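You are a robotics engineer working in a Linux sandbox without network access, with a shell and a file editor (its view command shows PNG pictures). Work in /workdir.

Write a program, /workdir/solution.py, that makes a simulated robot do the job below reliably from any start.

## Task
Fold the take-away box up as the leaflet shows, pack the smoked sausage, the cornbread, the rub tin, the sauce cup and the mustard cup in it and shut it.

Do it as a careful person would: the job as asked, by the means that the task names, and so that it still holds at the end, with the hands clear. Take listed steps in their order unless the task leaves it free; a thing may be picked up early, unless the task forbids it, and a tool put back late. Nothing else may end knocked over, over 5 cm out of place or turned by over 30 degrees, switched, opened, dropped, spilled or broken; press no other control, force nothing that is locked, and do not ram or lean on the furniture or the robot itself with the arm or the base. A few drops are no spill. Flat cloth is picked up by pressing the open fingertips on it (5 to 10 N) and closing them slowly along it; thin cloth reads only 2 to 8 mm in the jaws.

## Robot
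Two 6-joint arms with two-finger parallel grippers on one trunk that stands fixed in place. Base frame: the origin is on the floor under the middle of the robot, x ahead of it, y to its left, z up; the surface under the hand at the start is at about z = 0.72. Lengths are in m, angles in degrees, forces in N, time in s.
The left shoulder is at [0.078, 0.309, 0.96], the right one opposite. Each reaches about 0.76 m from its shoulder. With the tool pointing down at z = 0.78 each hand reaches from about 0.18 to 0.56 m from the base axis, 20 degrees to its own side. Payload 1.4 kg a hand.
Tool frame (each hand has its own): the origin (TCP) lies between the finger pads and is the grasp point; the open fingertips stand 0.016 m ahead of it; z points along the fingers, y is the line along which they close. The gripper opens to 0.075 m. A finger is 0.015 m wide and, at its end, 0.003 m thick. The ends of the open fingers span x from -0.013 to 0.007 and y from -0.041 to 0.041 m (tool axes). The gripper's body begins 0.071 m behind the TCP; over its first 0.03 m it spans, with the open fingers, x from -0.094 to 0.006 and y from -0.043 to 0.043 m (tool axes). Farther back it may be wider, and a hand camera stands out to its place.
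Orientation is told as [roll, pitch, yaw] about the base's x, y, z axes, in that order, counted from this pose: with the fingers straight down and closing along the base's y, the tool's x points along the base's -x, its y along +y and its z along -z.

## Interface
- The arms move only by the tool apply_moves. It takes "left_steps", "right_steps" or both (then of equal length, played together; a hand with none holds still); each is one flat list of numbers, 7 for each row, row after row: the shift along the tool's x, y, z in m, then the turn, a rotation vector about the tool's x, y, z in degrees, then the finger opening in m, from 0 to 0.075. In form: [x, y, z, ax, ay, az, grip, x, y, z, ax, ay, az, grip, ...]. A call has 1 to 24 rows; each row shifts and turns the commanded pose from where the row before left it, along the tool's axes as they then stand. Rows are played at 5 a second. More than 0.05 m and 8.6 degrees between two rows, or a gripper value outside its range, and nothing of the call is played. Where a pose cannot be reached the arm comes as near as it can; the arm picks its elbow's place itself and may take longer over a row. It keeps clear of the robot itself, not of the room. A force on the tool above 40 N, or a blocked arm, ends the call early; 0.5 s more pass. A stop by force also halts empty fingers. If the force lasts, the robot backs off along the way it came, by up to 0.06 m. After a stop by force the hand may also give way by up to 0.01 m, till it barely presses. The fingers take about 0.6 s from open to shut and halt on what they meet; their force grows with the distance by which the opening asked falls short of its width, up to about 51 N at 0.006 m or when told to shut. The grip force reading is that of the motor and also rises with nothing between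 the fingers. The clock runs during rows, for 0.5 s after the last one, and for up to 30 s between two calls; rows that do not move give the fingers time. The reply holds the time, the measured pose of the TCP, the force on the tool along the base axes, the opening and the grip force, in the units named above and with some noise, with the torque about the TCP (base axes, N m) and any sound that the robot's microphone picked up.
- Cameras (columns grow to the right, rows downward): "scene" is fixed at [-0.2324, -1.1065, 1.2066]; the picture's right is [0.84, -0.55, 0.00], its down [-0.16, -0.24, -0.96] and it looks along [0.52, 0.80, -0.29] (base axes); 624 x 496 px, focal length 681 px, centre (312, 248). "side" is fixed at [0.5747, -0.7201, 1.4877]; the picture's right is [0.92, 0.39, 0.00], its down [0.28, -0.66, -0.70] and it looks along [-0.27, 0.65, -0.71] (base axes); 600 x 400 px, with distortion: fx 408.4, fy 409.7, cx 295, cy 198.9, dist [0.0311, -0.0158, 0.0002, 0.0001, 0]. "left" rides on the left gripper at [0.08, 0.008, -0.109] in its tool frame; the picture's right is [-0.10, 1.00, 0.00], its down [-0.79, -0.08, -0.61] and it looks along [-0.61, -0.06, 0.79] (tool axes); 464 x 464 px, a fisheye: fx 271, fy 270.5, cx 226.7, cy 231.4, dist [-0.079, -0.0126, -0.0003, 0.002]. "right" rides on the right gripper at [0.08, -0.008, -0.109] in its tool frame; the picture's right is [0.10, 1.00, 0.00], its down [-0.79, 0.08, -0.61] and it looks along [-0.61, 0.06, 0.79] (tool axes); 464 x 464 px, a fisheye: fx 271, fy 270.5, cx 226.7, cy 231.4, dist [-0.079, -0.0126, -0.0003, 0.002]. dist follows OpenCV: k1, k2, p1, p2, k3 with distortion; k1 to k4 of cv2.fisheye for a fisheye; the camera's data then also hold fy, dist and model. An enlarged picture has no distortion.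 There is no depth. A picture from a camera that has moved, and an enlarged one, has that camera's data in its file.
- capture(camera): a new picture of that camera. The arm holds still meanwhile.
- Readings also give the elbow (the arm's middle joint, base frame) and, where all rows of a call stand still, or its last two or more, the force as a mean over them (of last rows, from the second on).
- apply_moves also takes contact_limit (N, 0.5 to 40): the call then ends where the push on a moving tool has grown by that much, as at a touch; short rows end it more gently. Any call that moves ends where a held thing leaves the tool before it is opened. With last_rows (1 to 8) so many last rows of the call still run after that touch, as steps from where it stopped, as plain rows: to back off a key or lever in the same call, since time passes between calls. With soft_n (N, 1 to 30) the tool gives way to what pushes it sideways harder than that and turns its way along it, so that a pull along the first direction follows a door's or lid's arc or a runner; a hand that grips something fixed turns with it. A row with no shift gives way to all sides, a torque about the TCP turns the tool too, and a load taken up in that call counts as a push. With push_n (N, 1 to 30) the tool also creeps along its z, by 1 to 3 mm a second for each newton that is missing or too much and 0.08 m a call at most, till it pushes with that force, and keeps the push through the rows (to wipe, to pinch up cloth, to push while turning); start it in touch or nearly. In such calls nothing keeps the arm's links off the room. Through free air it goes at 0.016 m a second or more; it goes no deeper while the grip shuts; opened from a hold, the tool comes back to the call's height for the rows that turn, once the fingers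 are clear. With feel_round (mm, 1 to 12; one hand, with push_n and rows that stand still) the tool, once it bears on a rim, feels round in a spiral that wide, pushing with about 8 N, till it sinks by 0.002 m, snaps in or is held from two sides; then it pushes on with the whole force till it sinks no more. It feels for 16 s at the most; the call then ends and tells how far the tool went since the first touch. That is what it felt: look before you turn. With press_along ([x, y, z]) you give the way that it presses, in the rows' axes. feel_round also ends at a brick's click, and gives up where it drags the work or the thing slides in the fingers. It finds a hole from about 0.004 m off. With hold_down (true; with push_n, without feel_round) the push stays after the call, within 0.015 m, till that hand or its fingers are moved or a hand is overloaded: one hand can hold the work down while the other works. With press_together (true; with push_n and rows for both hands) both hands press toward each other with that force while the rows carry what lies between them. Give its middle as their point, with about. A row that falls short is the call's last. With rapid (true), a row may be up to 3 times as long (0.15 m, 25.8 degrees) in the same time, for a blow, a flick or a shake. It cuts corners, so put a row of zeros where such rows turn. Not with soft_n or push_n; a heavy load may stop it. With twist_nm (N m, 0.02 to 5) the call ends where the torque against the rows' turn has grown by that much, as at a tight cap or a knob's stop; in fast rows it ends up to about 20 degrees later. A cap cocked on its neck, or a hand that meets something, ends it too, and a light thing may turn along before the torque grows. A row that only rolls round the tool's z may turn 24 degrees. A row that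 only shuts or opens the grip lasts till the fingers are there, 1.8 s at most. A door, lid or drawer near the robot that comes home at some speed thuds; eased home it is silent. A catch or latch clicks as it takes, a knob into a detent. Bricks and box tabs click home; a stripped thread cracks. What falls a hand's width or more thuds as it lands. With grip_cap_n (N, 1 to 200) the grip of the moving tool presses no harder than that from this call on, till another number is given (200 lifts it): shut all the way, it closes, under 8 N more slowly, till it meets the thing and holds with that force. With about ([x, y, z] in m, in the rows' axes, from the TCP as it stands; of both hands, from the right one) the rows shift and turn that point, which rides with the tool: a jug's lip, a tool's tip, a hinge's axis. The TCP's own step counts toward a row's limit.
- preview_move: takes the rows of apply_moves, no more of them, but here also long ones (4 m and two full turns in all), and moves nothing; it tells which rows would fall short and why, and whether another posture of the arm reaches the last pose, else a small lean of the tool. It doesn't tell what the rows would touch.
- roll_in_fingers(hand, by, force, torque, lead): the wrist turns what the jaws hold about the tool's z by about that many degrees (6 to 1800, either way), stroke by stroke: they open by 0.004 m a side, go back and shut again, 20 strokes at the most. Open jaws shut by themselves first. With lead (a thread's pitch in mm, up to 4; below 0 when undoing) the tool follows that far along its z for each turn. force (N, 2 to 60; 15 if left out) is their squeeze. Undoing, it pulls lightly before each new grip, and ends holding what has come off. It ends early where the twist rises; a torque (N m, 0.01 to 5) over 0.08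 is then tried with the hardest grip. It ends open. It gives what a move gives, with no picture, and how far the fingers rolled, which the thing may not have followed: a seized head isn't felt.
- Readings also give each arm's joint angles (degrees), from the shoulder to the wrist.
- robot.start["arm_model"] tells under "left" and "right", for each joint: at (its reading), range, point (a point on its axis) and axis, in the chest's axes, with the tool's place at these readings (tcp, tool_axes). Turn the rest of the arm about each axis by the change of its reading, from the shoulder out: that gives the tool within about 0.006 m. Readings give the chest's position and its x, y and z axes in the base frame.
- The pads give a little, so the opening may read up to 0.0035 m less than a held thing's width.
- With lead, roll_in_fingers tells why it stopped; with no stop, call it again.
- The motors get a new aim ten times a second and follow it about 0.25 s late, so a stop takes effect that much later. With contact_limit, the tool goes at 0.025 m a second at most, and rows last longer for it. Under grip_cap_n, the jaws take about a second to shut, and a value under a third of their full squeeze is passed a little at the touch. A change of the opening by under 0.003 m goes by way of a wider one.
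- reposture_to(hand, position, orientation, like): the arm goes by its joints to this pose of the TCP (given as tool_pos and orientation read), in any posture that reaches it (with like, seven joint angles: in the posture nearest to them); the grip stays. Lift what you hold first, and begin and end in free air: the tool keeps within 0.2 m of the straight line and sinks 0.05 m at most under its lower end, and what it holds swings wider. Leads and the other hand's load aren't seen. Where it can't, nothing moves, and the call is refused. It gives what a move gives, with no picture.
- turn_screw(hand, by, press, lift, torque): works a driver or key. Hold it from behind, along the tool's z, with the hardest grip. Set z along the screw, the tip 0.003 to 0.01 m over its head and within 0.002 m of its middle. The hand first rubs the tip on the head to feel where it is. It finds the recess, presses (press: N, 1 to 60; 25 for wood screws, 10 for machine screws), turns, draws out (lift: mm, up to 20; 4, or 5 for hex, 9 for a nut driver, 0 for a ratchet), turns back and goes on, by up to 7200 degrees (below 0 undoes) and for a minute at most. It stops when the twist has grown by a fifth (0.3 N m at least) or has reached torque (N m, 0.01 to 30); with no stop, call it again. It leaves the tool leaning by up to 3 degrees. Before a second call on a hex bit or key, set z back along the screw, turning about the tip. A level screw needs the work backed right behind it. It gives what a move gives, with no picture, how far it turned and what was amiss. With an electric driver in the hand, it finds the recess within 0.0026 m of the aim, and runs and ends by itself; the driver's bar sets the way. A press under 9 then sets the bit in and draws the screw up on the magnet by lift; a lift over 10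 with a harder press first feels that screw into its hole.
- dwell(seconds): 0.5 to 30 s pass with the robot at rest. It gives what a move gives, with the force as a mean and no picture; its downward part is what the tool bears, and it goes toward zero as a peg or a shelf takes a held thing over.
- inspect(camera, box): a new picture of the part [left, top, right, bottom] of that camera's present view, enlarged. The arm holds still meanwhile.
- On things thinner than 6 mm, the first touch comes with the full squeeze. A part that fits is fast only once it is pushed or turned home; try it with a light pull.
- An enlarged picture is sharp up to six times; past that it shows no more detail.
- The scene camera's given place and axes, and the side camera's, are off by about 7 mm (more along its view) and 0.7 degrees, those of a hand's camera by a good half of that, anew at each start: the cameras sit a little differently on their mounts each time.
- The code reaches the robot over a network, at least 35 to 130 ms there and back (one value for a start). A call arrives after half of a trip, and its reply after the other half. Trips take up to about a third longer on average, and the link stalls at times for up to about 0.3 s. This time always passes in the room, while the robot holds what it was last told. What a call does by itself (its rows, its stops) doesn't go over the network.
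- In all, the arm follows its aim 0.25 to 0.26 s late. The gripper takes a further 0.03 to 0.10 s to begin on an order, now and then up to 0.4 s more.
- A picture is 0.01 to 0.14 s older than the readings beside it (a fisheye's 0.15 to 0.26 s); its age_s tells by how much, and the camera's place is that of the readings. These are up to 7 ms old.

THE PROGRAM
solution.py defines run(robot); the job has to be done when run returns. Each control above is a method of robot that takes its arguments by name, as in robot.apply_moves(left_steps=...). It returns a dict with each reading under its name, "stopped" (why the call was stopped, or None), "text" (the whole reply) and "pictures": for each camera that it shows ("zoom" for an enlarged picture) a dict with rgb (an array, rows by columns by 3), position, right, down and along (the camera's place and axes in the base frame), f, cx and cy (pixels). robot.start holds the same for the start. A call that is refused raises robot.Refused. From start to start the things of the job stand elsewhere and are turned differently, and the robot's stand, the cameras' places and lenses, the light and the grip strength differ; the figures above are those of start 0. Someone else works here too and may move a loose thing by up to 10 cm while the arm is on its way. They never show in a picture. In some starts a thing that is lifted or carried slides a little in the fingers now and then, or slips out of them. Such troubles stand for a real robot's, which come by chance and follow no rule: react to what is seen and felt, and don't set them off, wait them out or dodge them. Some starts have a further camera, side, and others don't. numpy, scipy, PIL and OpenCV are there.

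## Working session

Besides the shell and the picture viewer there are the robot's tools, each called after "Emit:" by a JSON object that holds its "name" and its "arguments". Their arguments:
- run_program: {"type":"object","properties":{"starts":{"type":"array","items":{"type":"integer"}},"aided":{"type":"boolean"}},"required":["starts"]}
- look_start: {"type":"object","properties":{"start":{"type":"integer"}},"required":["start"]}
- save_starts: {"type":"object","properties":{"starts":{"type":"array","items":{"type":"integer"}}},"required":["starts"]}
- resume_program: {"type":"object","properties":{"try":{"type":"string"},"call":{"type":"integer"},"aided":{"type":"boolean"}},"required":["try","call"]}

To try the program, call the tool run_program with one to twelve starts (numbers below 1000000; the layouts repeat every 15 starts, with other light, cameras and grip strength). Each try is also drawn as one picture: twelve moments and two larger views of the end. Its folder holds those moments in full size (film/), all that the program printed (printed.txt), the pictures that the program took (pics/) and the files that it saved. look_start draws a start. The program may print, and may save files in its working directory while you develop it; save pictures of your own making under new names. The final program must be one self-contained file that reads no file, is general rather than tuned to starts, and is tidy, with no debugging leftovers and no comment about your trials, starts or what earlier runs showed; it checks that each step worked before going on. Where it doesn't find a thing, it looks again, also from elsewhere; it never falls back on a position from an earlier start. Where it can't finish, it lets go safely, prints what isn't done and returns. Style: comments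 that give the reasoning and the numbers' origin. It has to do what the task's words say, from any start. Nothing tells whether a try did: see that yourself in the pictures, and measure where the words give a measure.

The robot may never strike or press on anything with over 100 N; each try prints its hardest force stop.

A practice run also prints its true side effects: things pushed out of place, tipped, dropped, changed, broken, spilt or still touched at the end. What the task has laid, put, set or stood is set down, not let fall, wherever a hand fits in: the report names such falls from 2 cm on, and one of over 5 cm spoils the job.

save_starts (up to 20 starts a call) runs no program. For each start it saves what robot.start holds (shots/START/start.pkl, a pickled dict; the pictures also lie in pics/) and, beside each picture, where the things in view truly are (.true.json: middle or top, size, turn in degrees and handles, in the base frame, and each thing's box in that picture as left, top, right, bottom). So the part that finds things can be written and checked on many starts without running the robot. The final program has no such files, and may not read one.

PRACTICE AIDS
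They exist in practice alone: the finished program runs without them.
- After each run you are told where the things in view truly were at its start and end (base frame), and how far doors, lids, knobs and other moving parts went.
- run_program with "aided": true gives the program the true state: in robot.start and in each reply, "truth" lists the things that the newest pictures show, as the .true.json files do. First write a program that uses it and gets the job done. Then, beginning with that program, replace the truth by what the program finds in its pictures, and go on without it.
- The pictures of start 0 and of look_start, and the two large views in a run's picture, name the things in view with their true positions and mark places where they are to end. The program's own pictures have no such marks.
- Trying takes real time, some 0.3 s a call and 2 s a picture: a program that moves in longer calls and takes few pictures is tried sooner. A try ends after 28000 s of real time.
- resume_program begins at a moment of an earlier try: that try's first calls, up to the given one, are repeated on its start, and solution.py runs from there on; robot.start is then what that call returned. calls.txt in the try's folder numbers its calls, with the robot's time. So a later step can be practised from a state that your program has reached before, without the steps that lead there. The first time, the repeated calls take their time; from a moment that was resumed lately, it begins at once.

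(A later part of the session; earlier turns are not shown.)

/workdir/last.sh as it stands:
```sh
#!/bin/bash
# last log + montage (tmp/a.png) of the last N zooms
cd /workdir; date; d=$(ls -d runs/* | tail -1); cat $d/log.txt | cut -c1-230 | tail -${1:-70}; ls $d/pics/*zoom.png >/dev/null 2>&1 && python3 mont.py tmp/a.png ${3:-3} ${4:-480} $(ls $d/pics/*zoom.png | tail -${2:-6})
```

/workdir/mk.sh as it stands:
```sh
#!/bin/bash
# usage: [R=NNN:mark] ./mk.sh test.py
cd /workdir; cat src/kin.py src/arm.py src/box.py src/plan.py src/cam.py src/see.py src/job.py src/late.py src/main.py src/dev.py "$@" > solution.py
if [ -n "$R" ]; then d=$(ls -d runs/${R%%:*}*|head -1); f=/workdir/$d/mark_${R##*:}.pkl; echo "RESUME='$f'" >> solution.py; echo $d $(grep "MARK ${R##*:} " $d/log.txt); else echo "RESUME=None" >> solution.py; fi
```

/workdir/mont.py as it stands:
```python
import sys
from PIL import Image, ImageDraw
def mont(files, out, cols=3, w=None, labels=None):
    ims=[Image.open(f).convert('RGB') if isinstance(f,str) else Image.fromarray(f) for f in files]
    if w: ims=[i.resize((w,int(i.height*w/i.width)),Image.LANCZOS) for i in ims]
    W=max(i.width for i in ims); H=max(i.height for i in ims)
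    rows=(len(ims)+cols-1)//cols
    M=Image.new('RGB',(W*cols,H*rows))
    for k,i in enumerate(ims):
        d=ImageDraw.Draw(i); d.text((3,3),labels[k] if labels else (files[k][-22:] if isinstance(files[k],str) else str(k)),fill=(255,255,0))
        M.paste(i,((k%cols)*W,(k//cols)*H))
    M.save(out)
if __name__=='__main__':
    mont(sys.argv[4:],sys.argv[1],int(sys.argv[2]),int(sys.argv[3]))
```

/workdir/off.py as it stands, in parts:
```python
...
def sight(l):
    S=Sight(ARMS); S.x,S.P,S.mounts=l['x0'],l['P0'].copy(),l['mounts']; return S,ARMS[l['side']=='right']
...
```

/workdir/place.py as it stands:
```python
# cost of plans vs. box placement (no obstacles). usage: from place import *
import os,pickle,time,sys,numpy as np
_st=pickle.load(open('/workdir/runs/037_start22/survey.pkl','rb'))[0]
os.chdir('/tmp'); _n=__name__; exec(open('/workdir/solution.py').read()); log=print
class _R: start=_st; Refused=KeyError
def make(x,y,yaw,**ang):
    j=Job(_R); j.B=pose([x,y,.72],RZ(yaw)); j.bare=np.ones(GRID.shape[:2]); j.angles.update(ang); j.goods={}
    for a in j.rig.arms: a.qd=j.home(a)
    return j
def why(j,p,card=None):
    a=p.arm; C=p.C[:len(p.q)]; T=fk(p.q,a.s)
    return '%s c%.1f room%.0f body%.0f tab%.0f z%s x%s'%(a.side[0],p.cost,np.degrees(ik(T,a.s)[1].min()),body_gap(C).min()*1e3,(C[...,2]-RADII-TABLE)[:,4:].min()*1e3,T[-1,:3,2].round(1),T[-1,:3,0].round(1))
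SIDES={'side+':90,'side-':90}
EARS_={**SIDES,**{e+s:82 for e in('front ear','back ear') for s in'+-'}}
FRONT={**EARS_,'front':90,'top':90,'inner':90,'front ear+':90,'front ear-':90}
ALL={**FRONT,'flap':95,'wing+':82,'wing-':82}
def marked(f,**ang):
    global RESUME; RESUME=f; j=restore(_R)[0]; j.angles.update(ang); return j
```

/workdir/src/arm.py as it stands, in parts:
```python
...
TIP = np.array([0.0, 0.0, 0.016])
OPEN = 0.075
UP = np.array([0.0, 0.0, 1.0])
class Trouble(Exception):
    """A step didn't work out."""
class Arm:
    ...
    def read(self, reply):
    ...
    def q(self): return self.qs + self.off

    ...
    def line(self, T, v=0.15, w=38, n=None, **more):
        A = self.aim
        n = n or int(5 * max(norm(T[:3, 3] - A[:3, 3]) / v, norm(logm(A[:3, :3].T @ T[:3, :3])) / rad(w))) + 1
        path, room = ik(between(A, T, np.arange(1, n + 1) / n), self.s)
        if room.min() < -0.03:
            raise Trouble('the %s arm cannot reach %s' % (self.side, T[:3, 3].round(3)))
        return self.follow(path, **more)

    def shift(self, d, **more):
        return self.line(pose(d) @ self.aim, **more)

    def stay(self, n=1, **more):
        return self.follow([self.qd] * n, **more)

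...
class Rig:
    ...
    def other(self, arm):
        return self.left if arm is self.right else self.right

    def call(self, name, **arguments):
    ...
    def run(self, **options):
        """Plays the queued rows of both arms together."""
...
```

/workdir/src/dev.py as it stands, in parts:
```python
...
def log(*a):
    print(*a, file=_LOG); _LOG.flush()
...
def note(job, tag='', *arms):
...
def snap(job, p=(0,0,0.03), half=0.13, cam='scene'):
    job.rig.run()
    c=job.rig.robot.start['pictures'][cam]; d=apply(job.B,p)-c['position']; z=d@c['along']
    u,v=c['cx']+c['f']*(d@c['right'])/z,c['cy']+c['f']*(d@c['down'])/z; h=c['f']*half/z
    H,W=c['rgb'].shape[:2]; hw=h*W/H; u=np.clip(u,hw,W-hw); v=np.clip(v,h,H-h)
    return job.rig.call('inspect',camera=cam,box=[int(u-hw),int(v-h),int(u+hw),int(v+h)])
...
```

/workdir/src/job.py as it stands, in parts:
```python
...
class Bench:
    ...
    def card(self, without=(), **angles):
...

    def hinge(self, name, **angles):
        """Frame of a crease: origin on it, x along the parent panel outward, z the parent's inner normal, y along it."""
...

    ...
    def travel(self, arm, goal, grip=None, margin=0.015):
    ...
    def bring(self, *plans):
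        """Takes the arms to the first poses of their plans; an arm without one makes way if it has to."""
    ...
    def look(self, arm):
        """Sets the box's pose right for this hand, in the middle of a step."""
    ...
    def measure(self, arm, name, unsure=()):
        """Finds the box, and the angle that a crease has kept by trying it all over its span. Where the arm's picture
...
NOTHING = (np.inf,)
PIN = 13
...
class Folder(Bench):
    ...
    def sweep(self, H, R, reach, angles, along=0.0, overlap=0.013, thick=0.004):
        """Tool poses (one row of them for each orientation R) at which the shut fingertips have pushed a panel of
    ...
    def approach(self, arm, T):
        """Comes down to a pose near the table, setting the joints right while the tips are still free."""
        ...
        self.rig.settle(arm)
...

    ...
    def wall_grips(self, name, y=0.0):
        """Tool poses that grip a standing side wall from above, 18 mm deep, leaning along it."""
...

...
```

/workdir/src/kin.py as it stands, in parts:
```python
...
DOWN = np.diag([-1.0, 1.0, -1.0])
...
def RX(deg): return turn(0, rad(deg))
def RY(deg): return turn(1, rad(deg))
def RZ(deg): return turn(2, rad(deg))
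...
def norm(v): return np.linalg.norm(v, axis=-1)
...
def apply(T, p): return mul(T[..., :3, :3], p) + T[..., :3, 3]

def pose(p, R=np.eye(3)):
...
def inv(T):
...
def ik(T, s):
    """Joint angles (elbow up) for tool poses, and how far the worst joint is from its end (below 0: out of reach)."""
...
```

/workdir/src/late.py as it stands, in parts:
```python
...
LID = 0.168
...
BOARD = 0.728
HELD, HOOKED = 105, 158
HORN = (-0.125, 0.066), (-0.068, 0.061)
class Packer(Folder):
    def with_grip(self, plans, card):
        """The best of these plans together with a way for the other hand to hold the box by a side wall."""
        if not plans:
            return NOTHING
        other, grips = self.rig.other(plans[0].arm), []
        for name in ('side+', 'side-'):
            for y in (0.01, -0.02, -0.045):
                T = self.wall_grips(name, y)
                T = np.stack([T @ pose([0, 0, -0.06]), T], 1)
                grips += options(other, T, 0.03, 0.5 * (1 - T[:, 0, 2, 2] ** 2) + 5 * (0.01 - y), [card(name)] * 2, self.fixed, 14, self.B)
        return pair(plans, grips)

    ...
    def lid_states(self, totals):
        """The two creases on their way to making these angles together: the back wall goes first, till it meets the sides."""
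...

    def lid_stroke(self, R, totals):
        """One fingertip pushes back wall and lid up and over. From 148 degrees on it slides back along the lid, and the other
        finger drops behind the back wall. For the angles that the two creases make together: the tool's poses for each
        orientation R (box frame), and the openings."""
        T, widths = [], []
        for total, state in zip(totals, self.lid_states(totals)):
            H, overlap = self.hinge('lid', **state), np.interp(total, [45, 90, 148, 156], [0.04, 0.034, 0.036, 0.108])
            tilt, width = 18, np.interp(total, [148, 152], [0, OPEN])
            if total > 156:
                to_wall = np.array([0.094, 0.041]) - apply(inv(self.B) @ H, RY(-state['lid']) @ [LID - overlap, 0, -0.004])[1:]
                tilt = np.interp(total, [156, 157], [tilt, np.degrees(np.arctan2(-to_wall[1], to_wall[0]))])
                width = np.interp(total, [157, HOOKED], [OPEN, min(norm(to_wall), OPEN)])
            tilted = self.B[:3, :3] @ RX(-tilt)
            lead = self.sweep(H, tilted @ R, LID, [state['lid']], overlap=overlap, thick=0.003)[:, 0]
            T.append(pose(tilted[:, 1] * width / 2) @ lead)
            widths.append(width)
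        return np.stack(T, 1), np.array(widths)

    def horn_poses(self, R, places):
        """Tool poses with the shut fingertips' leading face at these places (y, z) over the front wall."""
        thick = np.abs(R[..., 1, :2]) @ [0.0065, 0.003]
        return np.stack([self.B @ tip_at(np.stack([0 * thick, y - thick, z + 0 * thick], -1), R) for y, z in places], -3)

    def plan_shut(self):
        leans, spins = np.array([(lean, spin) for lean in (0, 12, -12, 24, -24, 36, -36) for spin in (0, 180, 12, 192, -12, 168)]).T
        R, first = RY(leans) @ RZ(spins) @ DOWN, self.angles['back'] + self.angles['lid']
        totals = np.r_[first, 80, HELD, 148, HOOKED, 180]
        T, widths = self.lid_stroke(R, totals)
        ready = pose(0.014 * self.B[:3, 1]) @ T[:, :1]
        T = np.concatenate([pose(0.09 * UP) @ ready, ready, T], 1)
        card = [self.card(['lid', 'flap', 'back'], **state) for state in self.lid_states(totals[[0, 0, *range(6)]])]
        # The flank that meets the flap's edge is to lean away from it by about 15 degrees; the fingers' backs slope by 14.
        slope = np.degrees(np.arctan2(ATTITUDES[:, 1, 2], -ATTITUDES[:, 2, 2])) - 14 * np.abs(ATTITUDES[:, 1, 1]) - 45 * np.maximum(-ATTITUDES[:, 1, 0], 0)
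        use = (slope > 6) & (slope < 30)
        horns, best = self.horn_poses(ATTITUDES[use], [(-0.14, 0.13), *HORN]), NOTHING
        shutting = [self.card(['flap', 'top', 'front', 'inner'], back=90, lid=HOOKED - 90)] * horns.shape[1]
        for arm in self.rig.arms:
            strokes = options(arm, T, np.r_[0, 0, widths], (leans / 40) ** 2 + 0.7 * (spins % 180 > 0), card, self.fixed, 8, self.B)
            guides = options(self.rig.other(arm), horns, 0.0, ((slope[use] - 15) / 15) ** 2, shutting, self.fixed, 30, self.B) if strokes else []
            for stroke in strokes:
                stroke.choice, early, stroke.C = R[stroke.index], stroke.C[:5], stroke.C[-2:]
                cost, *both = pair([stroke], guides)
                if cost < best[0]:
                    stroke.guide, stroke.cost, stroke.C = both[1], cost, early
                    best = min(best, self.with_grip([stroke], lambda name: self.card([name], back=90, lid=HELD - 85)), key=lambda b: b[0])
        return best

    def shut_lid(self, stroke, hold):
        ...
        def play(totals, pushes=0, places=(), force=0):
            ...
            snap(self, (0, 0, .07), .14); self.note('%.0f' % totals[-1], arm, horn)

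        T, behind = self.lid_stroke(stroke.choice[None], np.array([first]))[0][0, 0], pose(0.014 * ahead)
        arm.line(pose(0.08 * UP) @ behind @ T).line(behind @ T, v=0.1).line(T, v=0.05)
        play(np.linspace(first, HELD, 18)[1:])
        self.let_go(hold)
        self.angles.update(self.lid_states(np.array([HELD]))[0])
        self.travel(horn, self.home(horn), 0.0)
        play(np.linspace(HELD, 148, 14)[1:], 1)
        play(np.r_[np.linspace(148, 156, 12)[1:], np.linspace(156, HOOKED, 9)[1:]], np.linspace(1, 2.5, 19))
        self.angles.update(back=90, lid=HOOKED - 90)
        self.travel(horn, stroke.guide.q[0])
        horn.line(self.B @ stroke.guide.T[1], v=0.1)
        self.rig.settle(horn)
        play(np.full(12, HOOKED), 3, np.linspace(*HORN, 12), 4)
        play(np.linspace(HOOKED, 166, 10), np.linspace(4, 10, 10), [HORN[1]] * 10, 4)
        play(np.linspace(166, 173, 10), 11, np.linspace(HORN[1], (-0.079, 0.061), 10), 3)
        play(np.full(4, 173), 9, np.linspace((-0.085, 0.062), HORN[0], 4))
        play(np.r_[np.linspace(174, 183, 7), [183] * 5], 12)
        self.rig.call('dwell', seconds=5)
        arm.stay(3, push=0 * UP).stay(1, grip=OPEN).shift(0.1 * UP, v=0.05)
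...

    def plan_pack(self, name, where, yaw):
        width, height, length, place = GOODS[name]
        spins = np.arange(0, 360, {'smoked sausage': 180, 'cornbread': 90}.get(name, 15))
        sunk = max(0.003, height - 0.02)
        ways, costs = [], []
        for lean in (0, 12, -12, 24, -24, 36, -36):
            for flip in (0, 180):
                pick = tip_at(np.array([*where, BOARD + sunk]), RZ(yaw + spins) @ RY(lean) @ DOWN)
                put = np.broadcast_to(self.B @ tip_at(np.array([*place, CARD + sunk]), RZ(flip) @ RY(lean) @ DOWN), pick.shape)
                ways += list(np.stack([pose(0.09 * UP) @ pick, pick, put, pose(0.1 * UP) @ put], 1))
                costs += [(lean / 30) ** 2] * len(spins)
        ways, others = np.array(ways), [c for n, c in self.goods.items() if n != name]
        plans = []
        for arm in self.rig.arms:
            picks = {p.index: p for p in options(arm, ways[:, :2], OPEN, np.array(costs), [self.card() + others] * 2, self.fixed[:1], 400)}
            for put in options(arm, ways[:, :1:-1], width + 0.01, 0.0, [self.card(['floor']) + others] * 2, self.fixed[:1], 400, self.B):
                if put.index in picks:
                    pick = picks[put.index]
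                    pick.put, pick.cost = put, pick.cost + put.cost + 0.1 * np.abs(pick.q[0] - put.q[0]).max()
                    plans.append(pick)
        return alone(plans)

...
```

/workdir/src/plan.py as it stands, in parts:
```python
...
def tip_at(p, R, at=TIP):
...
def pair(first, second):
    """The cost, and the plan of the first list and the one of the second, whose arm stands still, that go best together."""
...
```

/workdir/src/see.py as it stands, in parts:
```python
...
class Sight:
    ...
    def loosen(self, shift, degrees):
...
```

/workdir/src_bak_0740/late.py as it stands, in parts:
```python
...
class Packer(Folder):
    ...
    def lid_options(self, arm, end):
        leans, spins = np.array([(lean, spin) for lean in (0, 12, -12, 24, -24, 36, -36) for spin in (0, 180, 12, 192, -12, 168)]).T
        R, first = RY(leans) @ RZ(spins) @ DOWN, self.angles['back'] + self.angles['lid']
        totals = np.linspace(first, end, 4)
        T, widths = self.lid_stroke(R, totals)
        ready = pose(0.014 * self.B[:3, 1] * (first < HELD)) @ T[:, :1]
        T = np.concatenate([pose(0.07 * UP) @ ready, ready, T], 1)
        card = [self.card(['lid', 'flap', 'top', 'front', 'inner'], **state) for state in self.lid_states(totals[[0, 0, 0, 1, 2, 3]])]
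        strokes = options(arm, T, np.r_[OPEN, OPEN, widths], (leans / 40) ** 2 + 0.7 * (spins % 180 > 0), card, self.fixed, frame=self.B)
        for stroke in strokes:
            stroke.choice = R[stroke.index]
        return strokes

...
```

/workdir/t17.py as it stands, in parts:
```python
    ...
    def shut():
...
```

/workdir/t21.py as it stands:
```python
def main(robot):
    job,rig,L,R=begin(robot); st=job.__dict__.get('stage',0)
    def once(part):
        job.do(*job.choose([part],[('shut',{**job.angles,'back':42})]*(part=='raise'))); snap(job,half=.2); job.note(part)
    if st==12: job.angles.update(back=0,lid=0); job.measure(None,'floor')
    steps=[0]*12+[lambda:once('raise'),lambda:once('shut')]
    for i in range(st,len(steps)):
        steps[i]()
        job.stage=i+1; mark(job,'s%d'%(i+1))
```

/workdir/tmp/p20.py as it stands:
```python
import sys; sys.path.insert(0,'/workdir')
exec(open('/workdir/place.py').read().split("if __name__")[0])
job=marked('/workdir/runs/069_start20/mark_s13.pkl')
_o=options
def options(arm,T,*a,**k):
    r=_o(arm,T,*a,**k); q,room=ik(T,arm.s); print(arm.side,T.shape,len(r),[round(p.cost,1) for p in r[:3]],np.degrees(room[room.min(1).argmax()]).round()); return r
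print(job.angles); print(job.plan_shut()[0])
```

```bash
cd /workdir && ./last.sh 30 12 4 360 | cut -c1-220
```

```text
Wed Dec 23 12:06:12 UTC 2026
PLAN shut 1.8 ['r', 'l']
764 t1409 hold l -99,-20,33 e 2,0,-2 F 1,-0,9 w2 g51 |  
768 t1416 105 r -1,70,183 e -1,10,-2 F -3,1,2 w0 g37 l -99,-20,33 e 1,1,-1 F -0,-1,9 w2 g51 | lid=10 backE-=90 
772 t1423 148 r 3,-12,129 e 3,8,0 F -0,1,1 w0 g37 l -117,-307,216 e 1,-2,2 F -0,0,-1 w0 g39 | lid=7 back=90 | dB -9,-92 -8
774 t1428 158 r 9,102,30/6,42,70 e 8,7,-12 F -2,1,-0 w72 g0 l -118,-308,216 e -0,-2,2 F -1,-1,-1 w0 g39 | lid=2 back=58 | dB 0,-23 -2
779 t1437 158 r 12,89,30/11,30,70 e 11,-5,-12 F -1,1,-1 w72 g0 l -9,-49,77 e -9,23,16 F 0,-1,1 w0 g39 | back=61 
781 t1440 166 r 43,89,9/40,26,41 e 41,-5,-32 F -2,1,-0 w70 g0 l -8,-48,78 e -8,24,17 F 1,-2,2 w0 g39 |  
783 t1442 173 r 47,95,5/45,31,29 e 46,1,-37 F -1,1,4 w69 g0 l -8,-66,73 e -8,17,12 F -1,2,-2 w0 g40 |  
785 t1444 173 r 47,99,5/45,34,29 e 46,4,-37 F 0,-1,-0 w69 g0 l -3,-128,66 e -3,2,-0 F -1,1,-1 w0 g39 |  
787 t1447 183 r 50,108,4/49,42,16 e 49,14,-39 F 0,1,-1 w67 g0 l -1,-130,65 e -1,-0,-1 F -0,1,-2 w0 g39 | back=62 
790 t1456 eased r -4,108,138/-2,35,153 e -3,10,-3 F 0,1,-2 w75 g0 | lid=5 back=73 | dB -2,-1 1
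792 t1482 later |  
  look 795 r s-15 n4 0.09 [ 2. -1. -0.] [-0.  -0.1  0.4]
  look 799 l s-12 n10 0.22 [0. 5. 1.] [ 0.2  0.1 -0. ]
  look 802 l s15 n43 0.80 [ -6. 118.   1.] [0.1 0.1 7.9]
802 t1499 measure lid 86 (3 views) !lid 86/0 !flap 90/56 !back 91/39 | lid=0 flap=56 back=39 
803 t1499 shut |  
MARK s14 803
```

View /workdir/tmp/a.png

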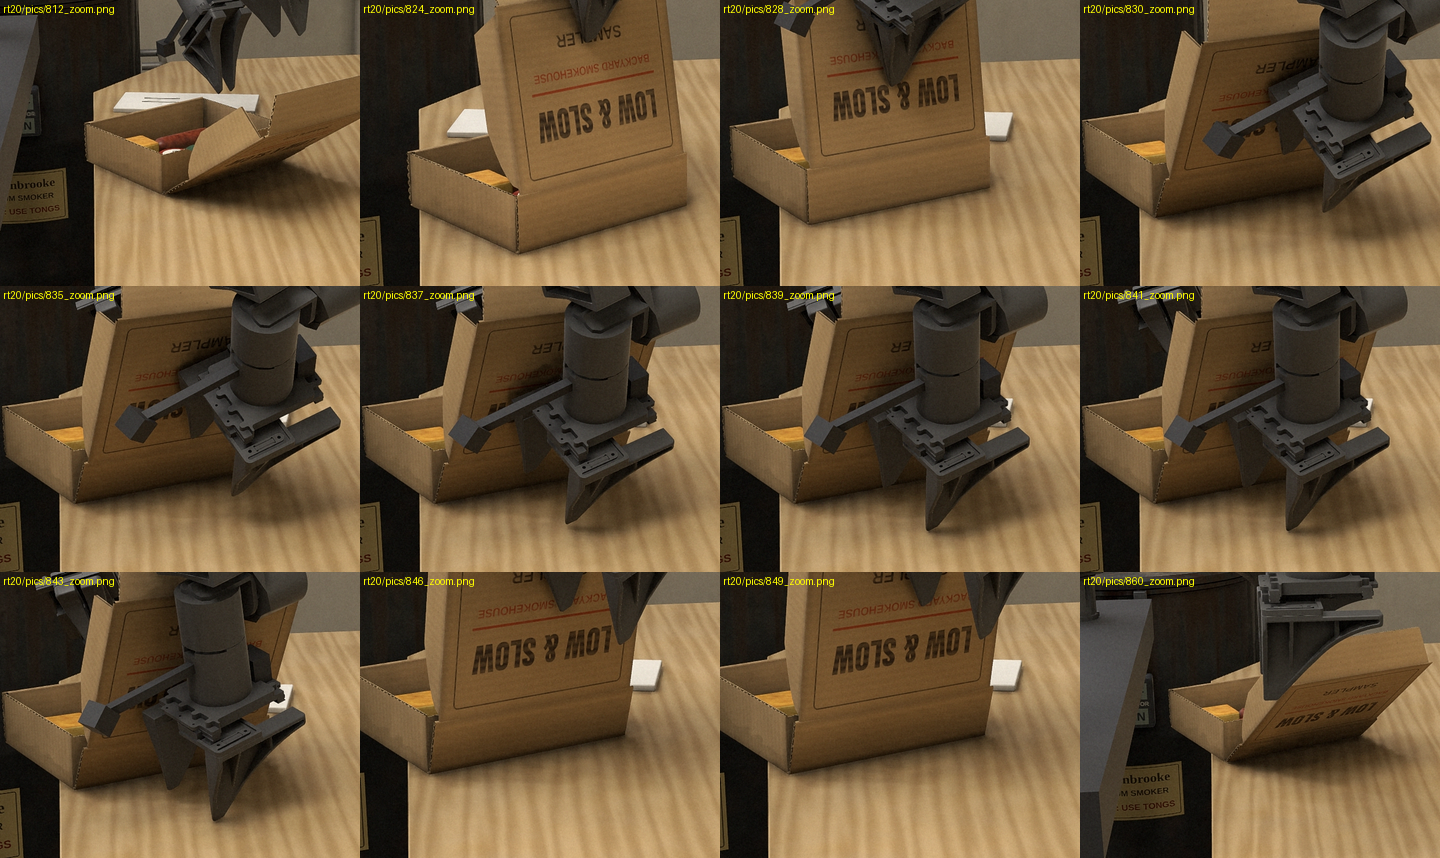

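```bash
cd /workdir && python3 - <<'EOF'
s=open('src/late.py').read()
a=s.index("    def lid_stroke(self"); b=s.index("    def horn_poses(self")
s=s[:a]+'''    def lid_stroke(self, R, totals):
        """The open jaws straddle the lid's edge, and the rear finger's pad pushes back wall and lid up and over. From OVER on the
        hand slides back along the lid, till the front finger holds it down and the rear one drops behind the back wall.
        For the angles that the two creases make together: the tool's poses for each orientation R (box frame), and the openings."""
        T, widths = [], []
        for total, state in zip(totals, self.lid_states(totals)):
            H, width = self.hinge('lid', **state), OPEN
            overlap, tilt, finger = np.interp(total, [45, 90, 105], [0.04, 0.034, 0.028]), np.interp(total, [130, OVER], [8, 180 - OVER]), -1
            if total > OVER:
                overlap, tilt, finger = np.interp(total, [OVER, 156], [0.028 - OPEN, 0.108]), 180 - total, 1
            if total > 156:
                to_wall = np.array([0.094, 0.041]) - apply(inv(self.B) @ H, RY(-state['lid']) @ [LID - overlap, 0, -0.003])[1:]
                tilt = np.interp(total, [156, 157], [24, np.degrees(np.arctan2(-to_wall[1], to_wall[0]))])
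                width = np.interp(total, [157, HOOKED], [OPEN, min(norm(to_wall), OPEN)])
            tilted = self.B[:3, :3] @ RX(-tilt)
            lead = self.sweep(H, tilted @ R, LID, [state['lid']], overlap=overlap, thick=0.0015)[:, 0]
            T.append(pose(finger * tilted[:, 1] * (width / 2 + 0.0015)) @ lead)
            widths.append(width)
        return np.stack(T, 1), np.array(widths)

'''+s[b:]
s=s.replace("HELD, HOOKED = 105, 158","HELD, OVER, HOOKED = 118, 151, 158")
s=s.replace("np.r_[first, 80, HELD, 148, HOOKED, 180]","np.r_[first, 80, HELD, OVER, HOOKED, 180]").replace("np.r_[0, 0, widths], (leans / 40)","np.r_[OPEN, OPEN, widths], (leans / 40)")
s=s.replace("self.card([name], back=90, lid=HELD - 85)","self.card([name], back=90, lid=HELD - 90)")
s=s.replace("""        play(np.linspace(HELD, 148, 14)[1:], 1)
        play(np.r_[np.linspace(148, 156, 12)[1:], np.linspace(156, HOOKED, 9)[1:]], np.linspace(1, 2.5, 19))
        self.angles.update(back=90, lid=HOOKED - 90)
        self.travel(horn, stroke.guide.q[0])
""","""        play(np.linspace(HELD, OVER, 14)[1:], 1)
        self.angles.update(back=90, lid=OVER - 92)
        self.travel(horn, ik(pose(-0.05 * ahead) @ self.B @ stroke.guide.T[0], horn.s)[0])
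        self.sight.loosen(0.01, 2)
        self.look(horn); log({k:round(v) for k,v in self.angles.items()})
        play(np.r_[np.linspace(OVER, 156, 14)[1:], np.linspace(156, HOOKED, 9)[1:]], np.linspace(1, 2.5, 21))
        self.angles.update(back=90, lid=HOOKED - 90)
        horn.line(self.B @ stroke.guide.T[0])
""")
s=s.replace("[(-0.14, 0.13), *HORN]","[(-0.14, 0.1), *HORN]")
# a grip that leans out from the wall, lightly, leaves the lid more room
s=s.replace("""            for y in (0.01, -0.02, -0.045):
                T = self.wall_grips(name, y)
""","""            for y in (0.01, -0.02, -0.045, -0.06):
                T = self.wall_grips(name, y)
""")
open('src/late.py','w').write(s)
EOF
R=069_start20:s13 ./mk.sh t21.py && python3 tmp/p20.py 2>&1 | tail -1; rm -f tmp/a.png
```

```text
runs/069_start20 MARK s13 756
2.6840170964322247
```

Emit:
{"name": "resume_program", "arguments": {"try": "runs/069_start20", "call": 756, "aided": true}}

```text
start 20: the program ran to its end; ended at 1512 s after 52 calls; force stops 0; side effects: none; picture: runs/072_start20/film.png
truly, at the start (base frame, m): take-away box middle [0.45, -0.016, 0.721], turned -175.0 degrees; smoked sausage middle [0.361, 0.318, 0.739], turned 168.0 degrees; take-away box inside top [0.45, -0.018, 0.723], turned -175.0 degrees; cornbread middle [0.479, 0.293, 0.741], turned 78.0 degrees; rub tin middle [0.501, -0.447, 0.739], turned -97.0 degrees; sauce cup middle [0.332, -0.426, 0.742], turned -97.0 degrees; mustard cup middle [0.416, -0.437, 0.742], turned -97.0 degrees; take-away box right lid wing middle [0.352, -0.255, 0.721], turned to 0.0 degrees (shut 90.0, open 0.0); take-away box right back ear middle [0.332, -0.142, 0.721], turned to 0.0 degrees (shut 90.0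, open 0.0); take-away box right front ear middle [0.313, 0.087, 0.721], turned to -0.0 degrees (shut 90.0, open 0.0); take-away box lid middle [0.469, -0.242, 0.721], turned to 0.0 degrees (shut 90.0, open 0.0); take-away box back wall middle [0.46, -0.132, 0.721], turned to -0.0 degrees (shut 90.0, open 0.0); take-away box right side middle [0.322, -0.027, 0.721], turned to 0.0 degrees (shut 90.0, open 0.0); take-away box lid flap middle [0.478, -0.347, 0.721], turned to 0.0 degrees (shut 90.0, open 0.0); take-away box front wall middle [0.44, 0.099, 0.721], turned to -0.0 degrees (shut 90.0, open 0.0); take-away box wall top middle [0.438, 0.129, 0.721], turned to -0.0 degrees (shut 90.0, open 0.0)
truly, at the end (base frame, m): take-away box middle [0.441, -0.059, 0.721], turned -148.0 degrees; smoked sausage middle [0.441, -0.006, 0.734], turned -149.0 degrees; take-away box inside top [0.442, -0.061, 0.723], turned -148.0 degrees; cornbread middle [0.375, -0.052, 0.736], turned 28.0 degrees; rub tin middle [0.463, -0.083, 0.734], turned -91.0 degrees; sauce cup middle [0.421, -0.113, 0.737], turned -90.0 degrees; mustard cup middle [0.536, -0.069, 0.742], turned -63.0 degrees; take-away box lid flap middle [0.41, -0.011, 0.886], turned to -2.3 degrees (shut 90.0, open 0.0); take-away box wall top middle [0.395, 0.013, 0.775], turned to 81.0 degrees (shut 90.0, open 0.0); take-away box front wall middle [0.393, 0.016, 0.748], turned to 89.5 degrees (shut 90.0, open 0.0); take-away box inner wall middle [0.397, 0.01, 0.749], turned to 98.1 degrees (shut 90.0, open 0.0); take-away box right lid wing middle [0.367, -0.121, 0.809], turned to 94.5 degrees (shut 90.0, open 0.0); take-away box lid middle [0.456, -0.083, 0.823], turned to 61.3 degrees (shut 90.0, open 0.0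); take-away box right side middle [0.355, -0.113, 0.748], turned to 90.4 degrees (shut 90.0, open 0.0); serving board middle [0.405, 0.318, 0.725], turned 77.0 degrees; take-away box left lid wing middle [0.529, -0.019, 0.809], turned to 91.1 degrees (shut 90.0, open 0.0)
truly, parts that move: take-away box right lid wing turns from 90 (shut) to 0 (open) degrees: 0 at the start, 0 to 96.5 on the way, 94.5 at the end; take-away box right back ear turns from 90 (shut) to 0 (open) degrees: 0 at the start, 0 to 89.2 on the way, 89.2 at the end; take-away box right front ear turns from 90 (shut) to 0 (open) degrees: -0 at the start, -0 to 89.6 on the way, 89.6 at the end; take-away box lid turns from 90 (shut) to 0 (open) degrees: 0 at the start, -0.4 to 94 on the way, 61.3 at the end; take-away box back wall turns from 90 (shut) to 0 (open) degrees: -0 at the start, -0 to 90.5 on the way, 82.7 at the end; take-away box right side turns from 90 (shut) to 0 (open) degrees: 0 at the start, 0 to 90.4 on the way, 90.4 at the end; take-away box lid flap turns from 90 (shut) to 0 (open) degrees: 0 at the start, -55.5 to 57.2 on the way, -2.3 at the end; take-away box front wall turns from 90 (shut) to 0 (open) degrees: -0 at the start, -0 to 89.5 on the way, 89.5 at the end
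```

```bash
cd /workdir && ./last.sh 30 12 4 360 | cut -c1-260
```

```text
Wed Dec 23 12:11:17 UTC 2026
772 t1423 151 r 0,19,168/-2,-52,194 e -1,50,37 F 1,4,20 w75 g2 l -117,-307,218 e 1,-1,4 F -0,-0,-1 w0 g39 | flap=38 lid=29 back=90 | dB -2,-6 -1
  look 775 l s17 n59 0.61 [3. 6. 1.] [0.2 0.  0.7]
{'front': 87, 'top': 82, 'inner': 98, 'back': 87, 'lid': 48, 'flap': 55, 'side+': 91, 'front ear+': 90, 'back ear+': 92, 'wing+': 96, 'side-': 91, 'front ear-': 88, 'back ear-': 89, 'wing-': 100}
777 t1435 158 r -2,89,58/-2,32,101 e -2,-5,20 F 1,2,8 w71 g0 l 3,-189,101 e -1,-0,-0 F -1,-1,0 w0 g39 | flap=-53 lid=94 wing+=96 wing-=91 | dB -1,122 0
781 t1440 158 r -2,86,59/-2,30,101 e -2,-8,20 F -1,4,9 w71 g0 l -10,-50,77 e -10,22,16 F 1,-1,1 w0 g39 |  
783 t1443 166 r -1,86,56/-1,25,91 e -1,-8,17 F -1,2,16 w70 g0 l -10,-50,78 e -10,23,17 F 0,-2,0 w0 g40 | flap=-55 
785 t1446 173 r -1,86,56/-0,24,84 e -1,-8,18 F -0,3,19 w69 g0 l -9,-68,73 e -9,16,12 F -1,2,-2 w0 g39 |  
787 t1447 173 r -1,87,56/-0,25,84 e -1,-7,17 F 2,1,15 w69 g0 l -3,-128,66 e -3,2,-0 F 0,0,-1 w0 g40 |  
789 t1450 183 r -2,87,57/-1,23,74 e -1,-8,18 F 3,-0,19 w67 g0 l -1,-129,65 e -1,1,-1 F -1,1,-2 w0 g39 | flap=-36 wing+=94 
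792 t1459 eased r -1,99,137/-1,27,154 e -1,0,-2 F -1,-1,-1 w74 g0 | flap=-4 lid=64 | dB -2,1 0
794 t1485 later | lid=63 
  look 797 r s-26 n4 0.08 [ 3.  3. -1.] [ 0.1 -0.2 -0.4]
  look 801 l s-26 n3 0.06 [ 0.  1. -0.] [ 0.  -0.  -0.5]
  look 804 l s-10 n14 0.33 [-1. -2. -1.] [-0.2 -0.  -0.7]
  look 808 r s-23 n4 0.08 [ 4.  2. -0.] [ 0.  -0.1 -0.9]
(job,half=.2); job.note(part)
    ~~~~~~^^^^^^^^^^^^^^^^^^^^^^^^^^^^^^^^^^^^^^^^^^^^^^^^^^^^^^^^^^^^^^^^^^^^^^^^^
  File "solution.py", line 1946, in do
    self.shut_lid(*plans)
    ~~~~~~~~~~~~~^^^^^^^^
  File "solution.py", line 1754, in shut_lid
    self.measure(None, 'lid')
    ~~~~~~~~~~~~^^^^^^^^^^^^^
  File "solution.py", line 2042, in measure
    n=job.__dict__.get('_shots',0); _measure(job,arm,name,unsure); sp=job.rig.robot; t={TN[k]:v['now'] for k,v in sp.fresh.items() if k in TN}
                                    ~~~~~~~~^^^^^^^^^^^^^^^^^^^^^
  File "solution.py", line 1047, in measure
    raise Trouble('the box is not to be seen')
<run_path>.Trouble: the box is not to be seen
```

View /workdir/tmp/a.png

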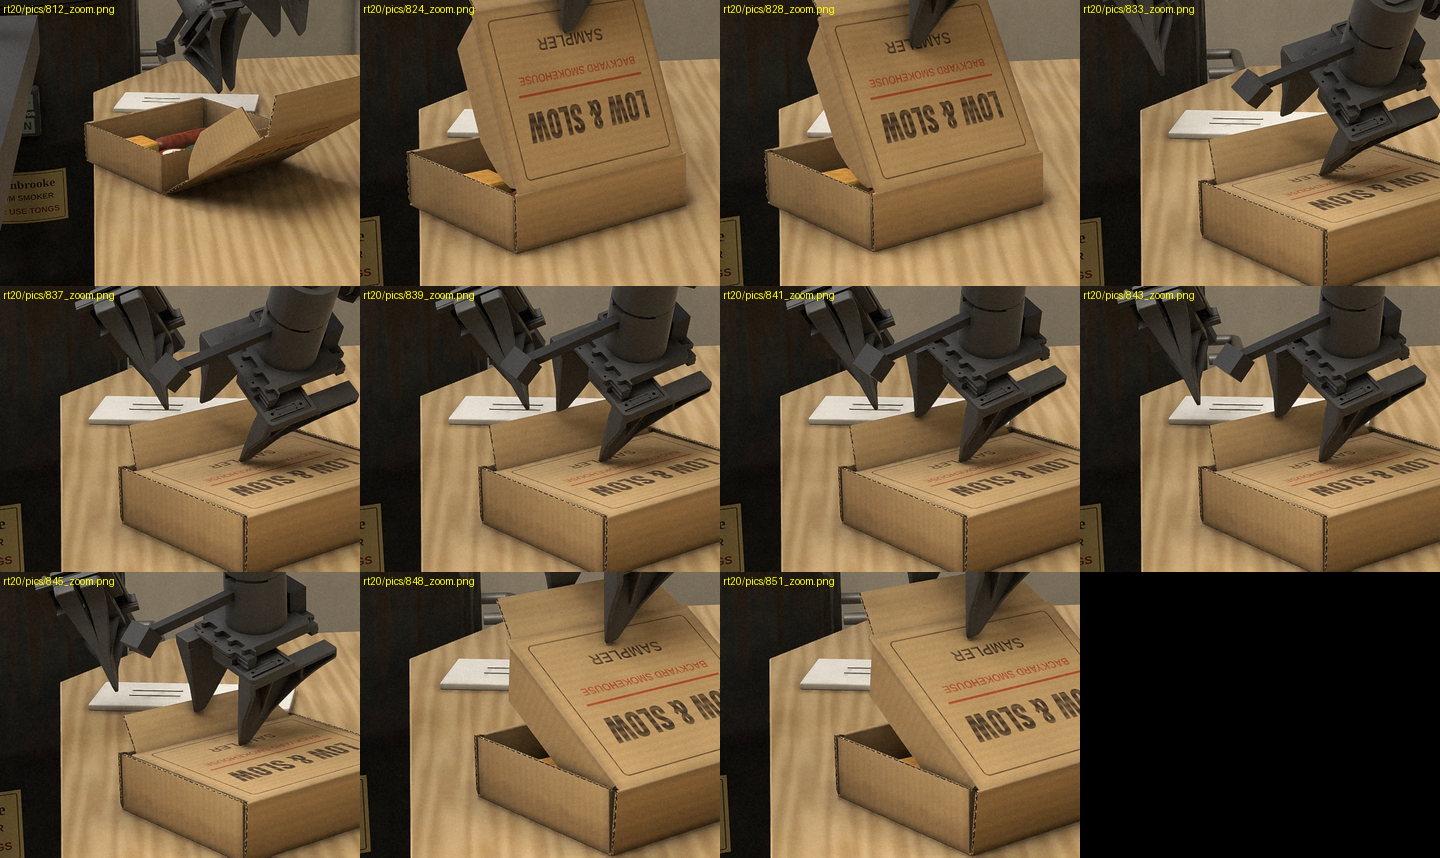

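```bash
cd /workdir && head -5 runs/072_start20/log.txt | cut -c1-200; cd runs/072_start20/pics; ls | grep png | tail -22 | head -10 | tr '\n' ' '; cd /workdir; python3 mont.py tmp/a.png 3 520 runs/072_start20/pics/828_zoom.png runs/072_start20/pics/83[01]_left.png runs/069_start20/pics/823_zoom.png
```

```text
PLAN shut 2.7 ['r', 'l']
764 t1408 hold l -102,-44,35 e -1,1,0 F -0,1,10 w2 g51 |  
768 t1415 118 r -1,37,187/-1,-37,197 e -1,12,7 F 1,2,0 w75 g0 l -100,-44,34 e 0,1,-0 F 0,-0,11 w2 g52 | flap=44 lid=22 backE-=90 
772 t1423 151 r 0,19,168/-2,-52,194 e -1,50,37 F 1,4,20 w75 g2 l -117,-307,218 e 1,-1,4 F -0,-0,-1 w0 g39 | flap=38 lid=29 back=90 | dB -2,-6 -1
  look 775 l s17 n59 0.61 [3. 6. 1.] [0.2 0.  0.7]
812_zoom.png 816_left.png 822_right.png 824_zoom.png 828_zoom.png 831_left.png 833_zoom.png 837_zoom.png 839_zoom.png 841_zoom.png 
```

View /workdir/tmp/a.png

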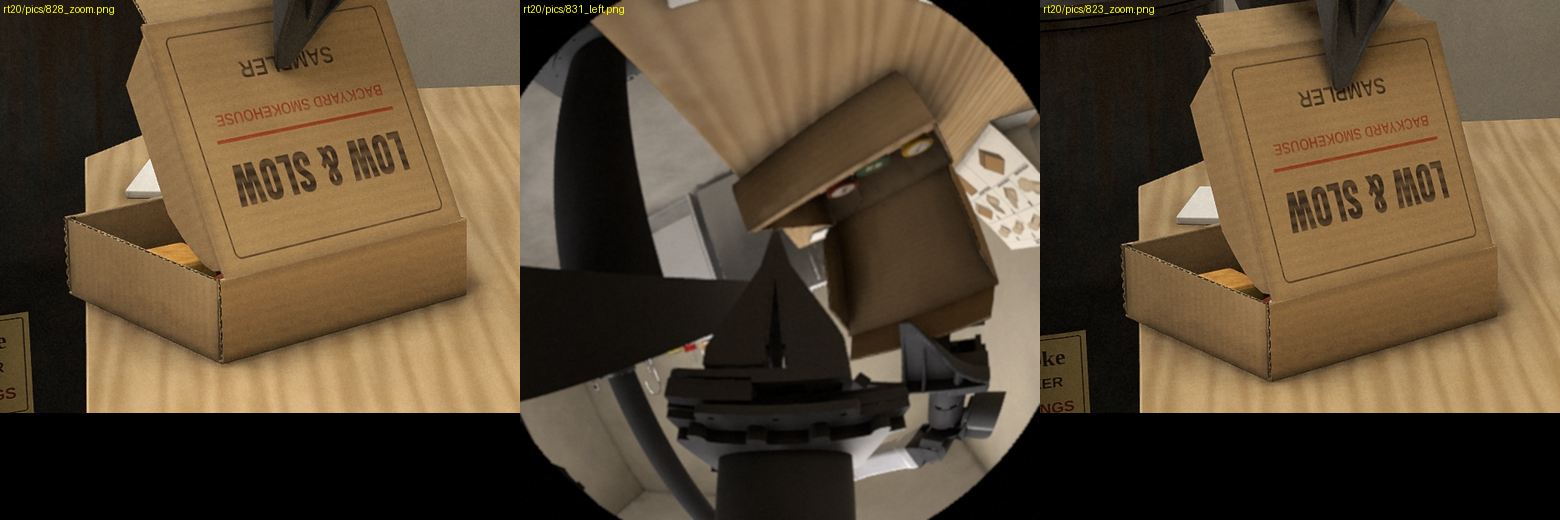

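```bash
cd /workdir && python3 - <<'EOF'
s=open('src/late.py').read()
a=s.index("    def lid_stroke(self"); b=s.index("    def plan_pack(self")
s=s[:a]+'''    def lid_stroke(self, R, totals):
        """The shut fingers push back wall and lid up and over, leaning back from the other hand toward the end. For the
        angles that the two creases make together: the tool's poses for each orientation R (box frame)."""
        T = []
        for total, state in zip(totals, self.lid_states(totals)):
            tilted = self.B[:3, :3] @ RX(-np.interp(total, [115, 150], [18, 28]))
            overlap = np.interp(total, [45, 90, 150], [0.04, 0.034, 0.05])
            T.append(self.sweep(self.hinge('lid', **state), tilted @ R, LID, [state['lid']], overlap=overlap, thick=0.003)[:, 0])
        return np.stack(T, 1)

    def horn_pose(self, R, lean, width):
        """The tool's pose, and the point of it, where the outer fingertip stands on the front wall's top, the hand leaning away."""
        at = TIP - np.multiply.outer(np.sign(R[..., 1, 1]) * (width / 2 + 0.002), [0, 1, 0])
        return self.B @ tip_at(np.array([0, -0.0855, 0.0565]), RX(lean) @ R, at), at

    def plan_shut(self):
        leans, spins = np.array([(lean, spin) for lean in (0, 12, -12, 24, -24, 36, -36) for spin in (0, 180, 12, 192, -12, 168)]).T
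        R, first = RY(leans) @ RZ(spins) @ DOWN, self.angles['back'] + self.angles['lid']
        totals = np.r_[first, 80, 115, MEET, 168, 180]
        T = self.lid_stroke(R, totals)
        ready = pose(0.014 * self.B[:3, 1]) @ T[:, :1]
        T = np.concatenate([pose(0.09 * UP) @ ready, ready, T], 1)
        card = [self.card(['lid', 'flap', 'back'], **state) for state in self.lid_states(totals[[0, 0, *range(6)]])]
        low, high = (self.horn_pose(R, *stance)[0] for stance in HORN)
        horns, cost, best = np.stack([pose(0.06 * UP) @ low, low, high], 1), (leans / 40) ** 2 + 0.7 * (spins % 180 > 0), NOTHING
        shutting = [self.card(['flap', 'top', 'front', 'inner'], back=90, lid=MEET - 90)] * 3
        for arm in self.rig.arms:
            strokes = options(arm, T, 0.0, cost, card, self.fixed, 12, self.B)
            guides = options(self.rig.other(arm), horns, 0.0, cost + (leans / 30) ** 2, shutting, self.fixed, 20, self.B, [0 * UP, -PIN * UP, -PIN * UP])
            for plan in strokes + guides:
                plan.choice = R[plan.index]
            best = min(best, pair(strokes, guides), key=lambda b: b[0])
        return best

    def shut_lid(self, stroke, guide):
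        """One hand takes the lid over. The other pins the box by the front wall's top, and its inner finger pushes the flap
        back and guides it in like a shoehorn. The flap then springs against the wall, and that keeps the lid shut."""
        arm, horn, first = stroke.arm, guide.arm, self.angles['back'] + self.angles['lid'] - 2
        self.bring(guide, stroke)
        self.look(horn)
        T, at = self.horn_pose(guide.choice, *HORN[0])
        self.approach(horn, T)
        horn.stay(2, push=-3 * UP, at=at).stay(3, push=-PIN * UP)
        self.rig.run(); self.note('pinned', horn)
        if abs(apply(horn.T, at)[2] - T[2, 3] - (T[:3, :3] @ at)[2] + 0.003) > 0.008:
            raise Trouble('the %s hand has missed the front wall' % horn.side)
        self.look(arm)

        def play(totals, pushes, stances=()):
            for U, total, push in zip(self.lid_stroke(stroke.choice[None], totals)[0], totals, np.broadcast_to(pushes, len(totals))):
                arm.line(U, n=1, push=push * self.B[:3, :3] @ RX(total) @ UP, at=TIP)
            for lean, width in stances:
                U, at = self.horn_pose(guide.choice, lean, width)
                horn.line(U, n=1, grip=width, at=at)
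            self.rig.run()
            snap(self, (0, -.02, .07), .14); self.note('%.0f' % totals[-1], arm, horn)

        T, behind = self.lid_stroke(stroke.choice[None], np.array([first]))[0, 0], pose(0.014 * self.B[:3, 1])
        arm.line(pose(0.08 * UP) @ behind @ T).line(behind @ T, v=0.1).line(T, v=0.05)
        play(np.linspace(first, 115, 20)[1:], 1)
        play(np.linspace(115, MEET, 16)[1:], 1.5)
        play(np.full(8, MEET), 1.5, np.linspace(*HORN, 8))
        play(np.linspace(MEET, 164, 10), np.linspace(2, 5, 10))
        play(np.linspace(164, 172, 10), 5, np.linspace(HORN[1], (30, 0.003), 10))
        horn.stay(3, push=0 * UP).shift(0.02 * UP - 0.04 * self.B[:3, 1]).shift(0.06 * UP)
        self.rig.run()
        play(np.r_[np.linspace(172, 181, 8), [181] * 5], np.minimum(5 + np.arange(13), 10))
        self.rig.call('dwell', seconds=5)
        arm.stay(3, push=0 * UP).shift(0.1 * UP, v=0.05)
        snap(self, (0, 0, .05), .13); self.note('eased', arm)
        self.angles.update(back=90, lid=90, flap=90)
        self.rig.call('dwell', seconds=25)
        snap(self, (0, 0, .05), .13); self.note('later')
        self.measure(None, 'lid')

'''+s[b:]
s=s.replace("HELD, OVER, HOOKED = 118, 151, 158\nHORN = (-0.125, 0.066), (-0.068, 0.061)\n","MEET = 153\nHORN = (38, 0.0), (24, 0.013)\n")
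open('src/late.py','w').write(s)
EOF
R=069_start20:s13 ./mk.sh t21.py && python3 tmp/p20.py 2>&1 | tail -3|cut -c1-200; rm -f tmp/a.png
```

```text
runs/069_start20 MARK s13 756
right (42, 8, 4, 4) 9 [np.float64(0.4), np.float64(0.5), np.float64(0.8)] [55. 58. 58. 67. 64. 57. 55. 55.]
left (42, 3, 4, 4) 20 [np.float64(25.5), np.float64(10.5), np.float64(79.8)] [44. 44. 55.]
2.3258413272881455
```

Emit:
{"name": "resume_program", "arguments": {"try": "runs/069_start20", "call": 756, "aided": true}}

```text
start 20: the program ran to its end; ended at 1485 s after 36 calls; force stops 0; side effects: none; picture: runs/073_start20/film.png
truly, at the start (base frame, m): take-away box middle [0.45, -0.016, 0.721], turned -175.0 degrees; smoked sausage middle [0.361, 0.318, 0.739], turned 168.0 degrees; take-away box inside top [0.45, -0.018, 0.723], turned -175.0 degrees; cornbread middle [0.479, 0.293, 0.741], turned 78.0 degrees; rub tin middle [0.501, -0.447, 0.739], turned -97.0 degrees; sauce cup middle [0.332, -0.426, 0.742], turned -97.0 degrees; mustard cup middle [0.416, -0.437, 0.742], turned -97.0 degrees; take-away box right lid wing middle [0.352, -0.255, 0.721], turned to 0.0 degrees (shut 90.0, open 0.0); take-away box right back ear middle [0.332, -0.142, 0.721], turned to 0.0 degrees (shut 90.0, open 0.0); take-away box right front ear middle [0.313, 0.087, 0.721], turned to -0.0 degrees (shut 90.0, open 0.0); take-away box lid middle [0.469, -0.242, 0.721], turned to 0.0 degrees (shut 90.0, open 0.0); take-away box back wall middle [0.46, -0.132, 0.721], turned to -0.0 degrees (shut 90.0, open 0.0); take-away box right side middle [0.322, -0.027, 0.721], turned to 0.0 degrees (shut 90.0, open 0.0); take-away box lid flap middle [0.478, -0.347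, 0.721], turned to 0.0 degrees (shut 90.0, open 0.0); take-away box front wall middle [0.44, 0.099, 0.721], turned to -0.0 degrees (shut 90.0, open 0.0); take-away box wall top middle [0.438, 0.129, 0.721], turned to -0.0 degrees (shut 90.0, open 0.0)
truly, at the end (base frame, m): take-away box middle [0.379, 0.028, 0.721], turned -145.0 degrees; smoked sausage middle [0.378, 0.078, 0.734], turned -147.0 degrees; take-away box inside top [0.38, 0.027, 0.723], turned -145.0 degrees; cornbread middle [0.312, 0.033, 0.736], turned 32.0 degrees; rub tin middle [0.404, 0.005, 0.734], turned -88.0 degrees; sauce cup middle [0.363, -0.027, 0.737], turned -88.0 degrees; mustard cup middle [0.454, 0.036, 0.737], turned -88.0 degrees; take-away box wall top middle [0.329, 0.098, 0.774], turned to 90.7 degrees (shut 90.0, open 0.0); take-away box inner wall middle [0.331, 0.095, 0.748], turned to 88.5 degrees (shut 90.0, open 0.0); take-away box front wall middle [0.327, 0.101, 0.748], turned to 89.5 degrees (shut 90.0, open 0.0); take-away box lid flap middle [0.414, -0.022, 0.942], turned to 23.7 degrees (shut 90.0, open 0.0); take-away box left lid wing middle [0.5, 0.019, 0.842], turned to 98.8 degrees (shut 90.0, open 0.0); take-away box left side middle [0.462, 0.087, 0.748], turned to 89.9 degrees (shut 90.0, open 0.0); take-away box lid middle [0.436, -0.053, 0.844], turned to 54.4 degrees (shut 90.0, open 0.0); take-away box right lid wing middle [0.346, -0.09, 0.842], turned to 96.4 degrees (shut 90.0, open 0.0); take-away box right side middle [0.296, -0.031, 0.748], turned to 90.4 degrees (shut 90.0, open 0.0)
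truly, parts that move: take-away box right lid wing turns from 90 (shut) to 0 (open) degrees: 0 at the start, 0 to 96.5 on the way, 96.4 at the end; take-away box right back ear turns from 90 (shut) to 0 (open) degrees: 0 at the start, 0 to 89.4 on the way, 89.4 at the end; take-away box right front ear turns from 90 (shut) to 0 (open) degrees: -0 at the start, -0 to -0 on the way, -0 at the end; take-away box lid turns from 90 (shut) to 0 (open) degrees: 0 at the start, -0.4 to 88.6 on the way, 54.4 at the end; take-away box back wall turns from 90 (shut) to 0 (open) degrees: -0 at the start, -0 to 90.5 on the way, 90.5 at the end; take-away box right side turns from 90 (shut) to 0 (open) degrees: 0 at the start, 0 to 90.4 on the way, 90.4 at the end; take-away box lid flap turns from 90 (shut) to 0 (open) degrees: 0 at the start, -0.2 to 85.2 on the way, 23.7 at the end; take-away box front wall turns from 90 (shut) to 0 (open) degrees: -0 at the start, -0 to 90.5 on the way, 89.5 at the end
```

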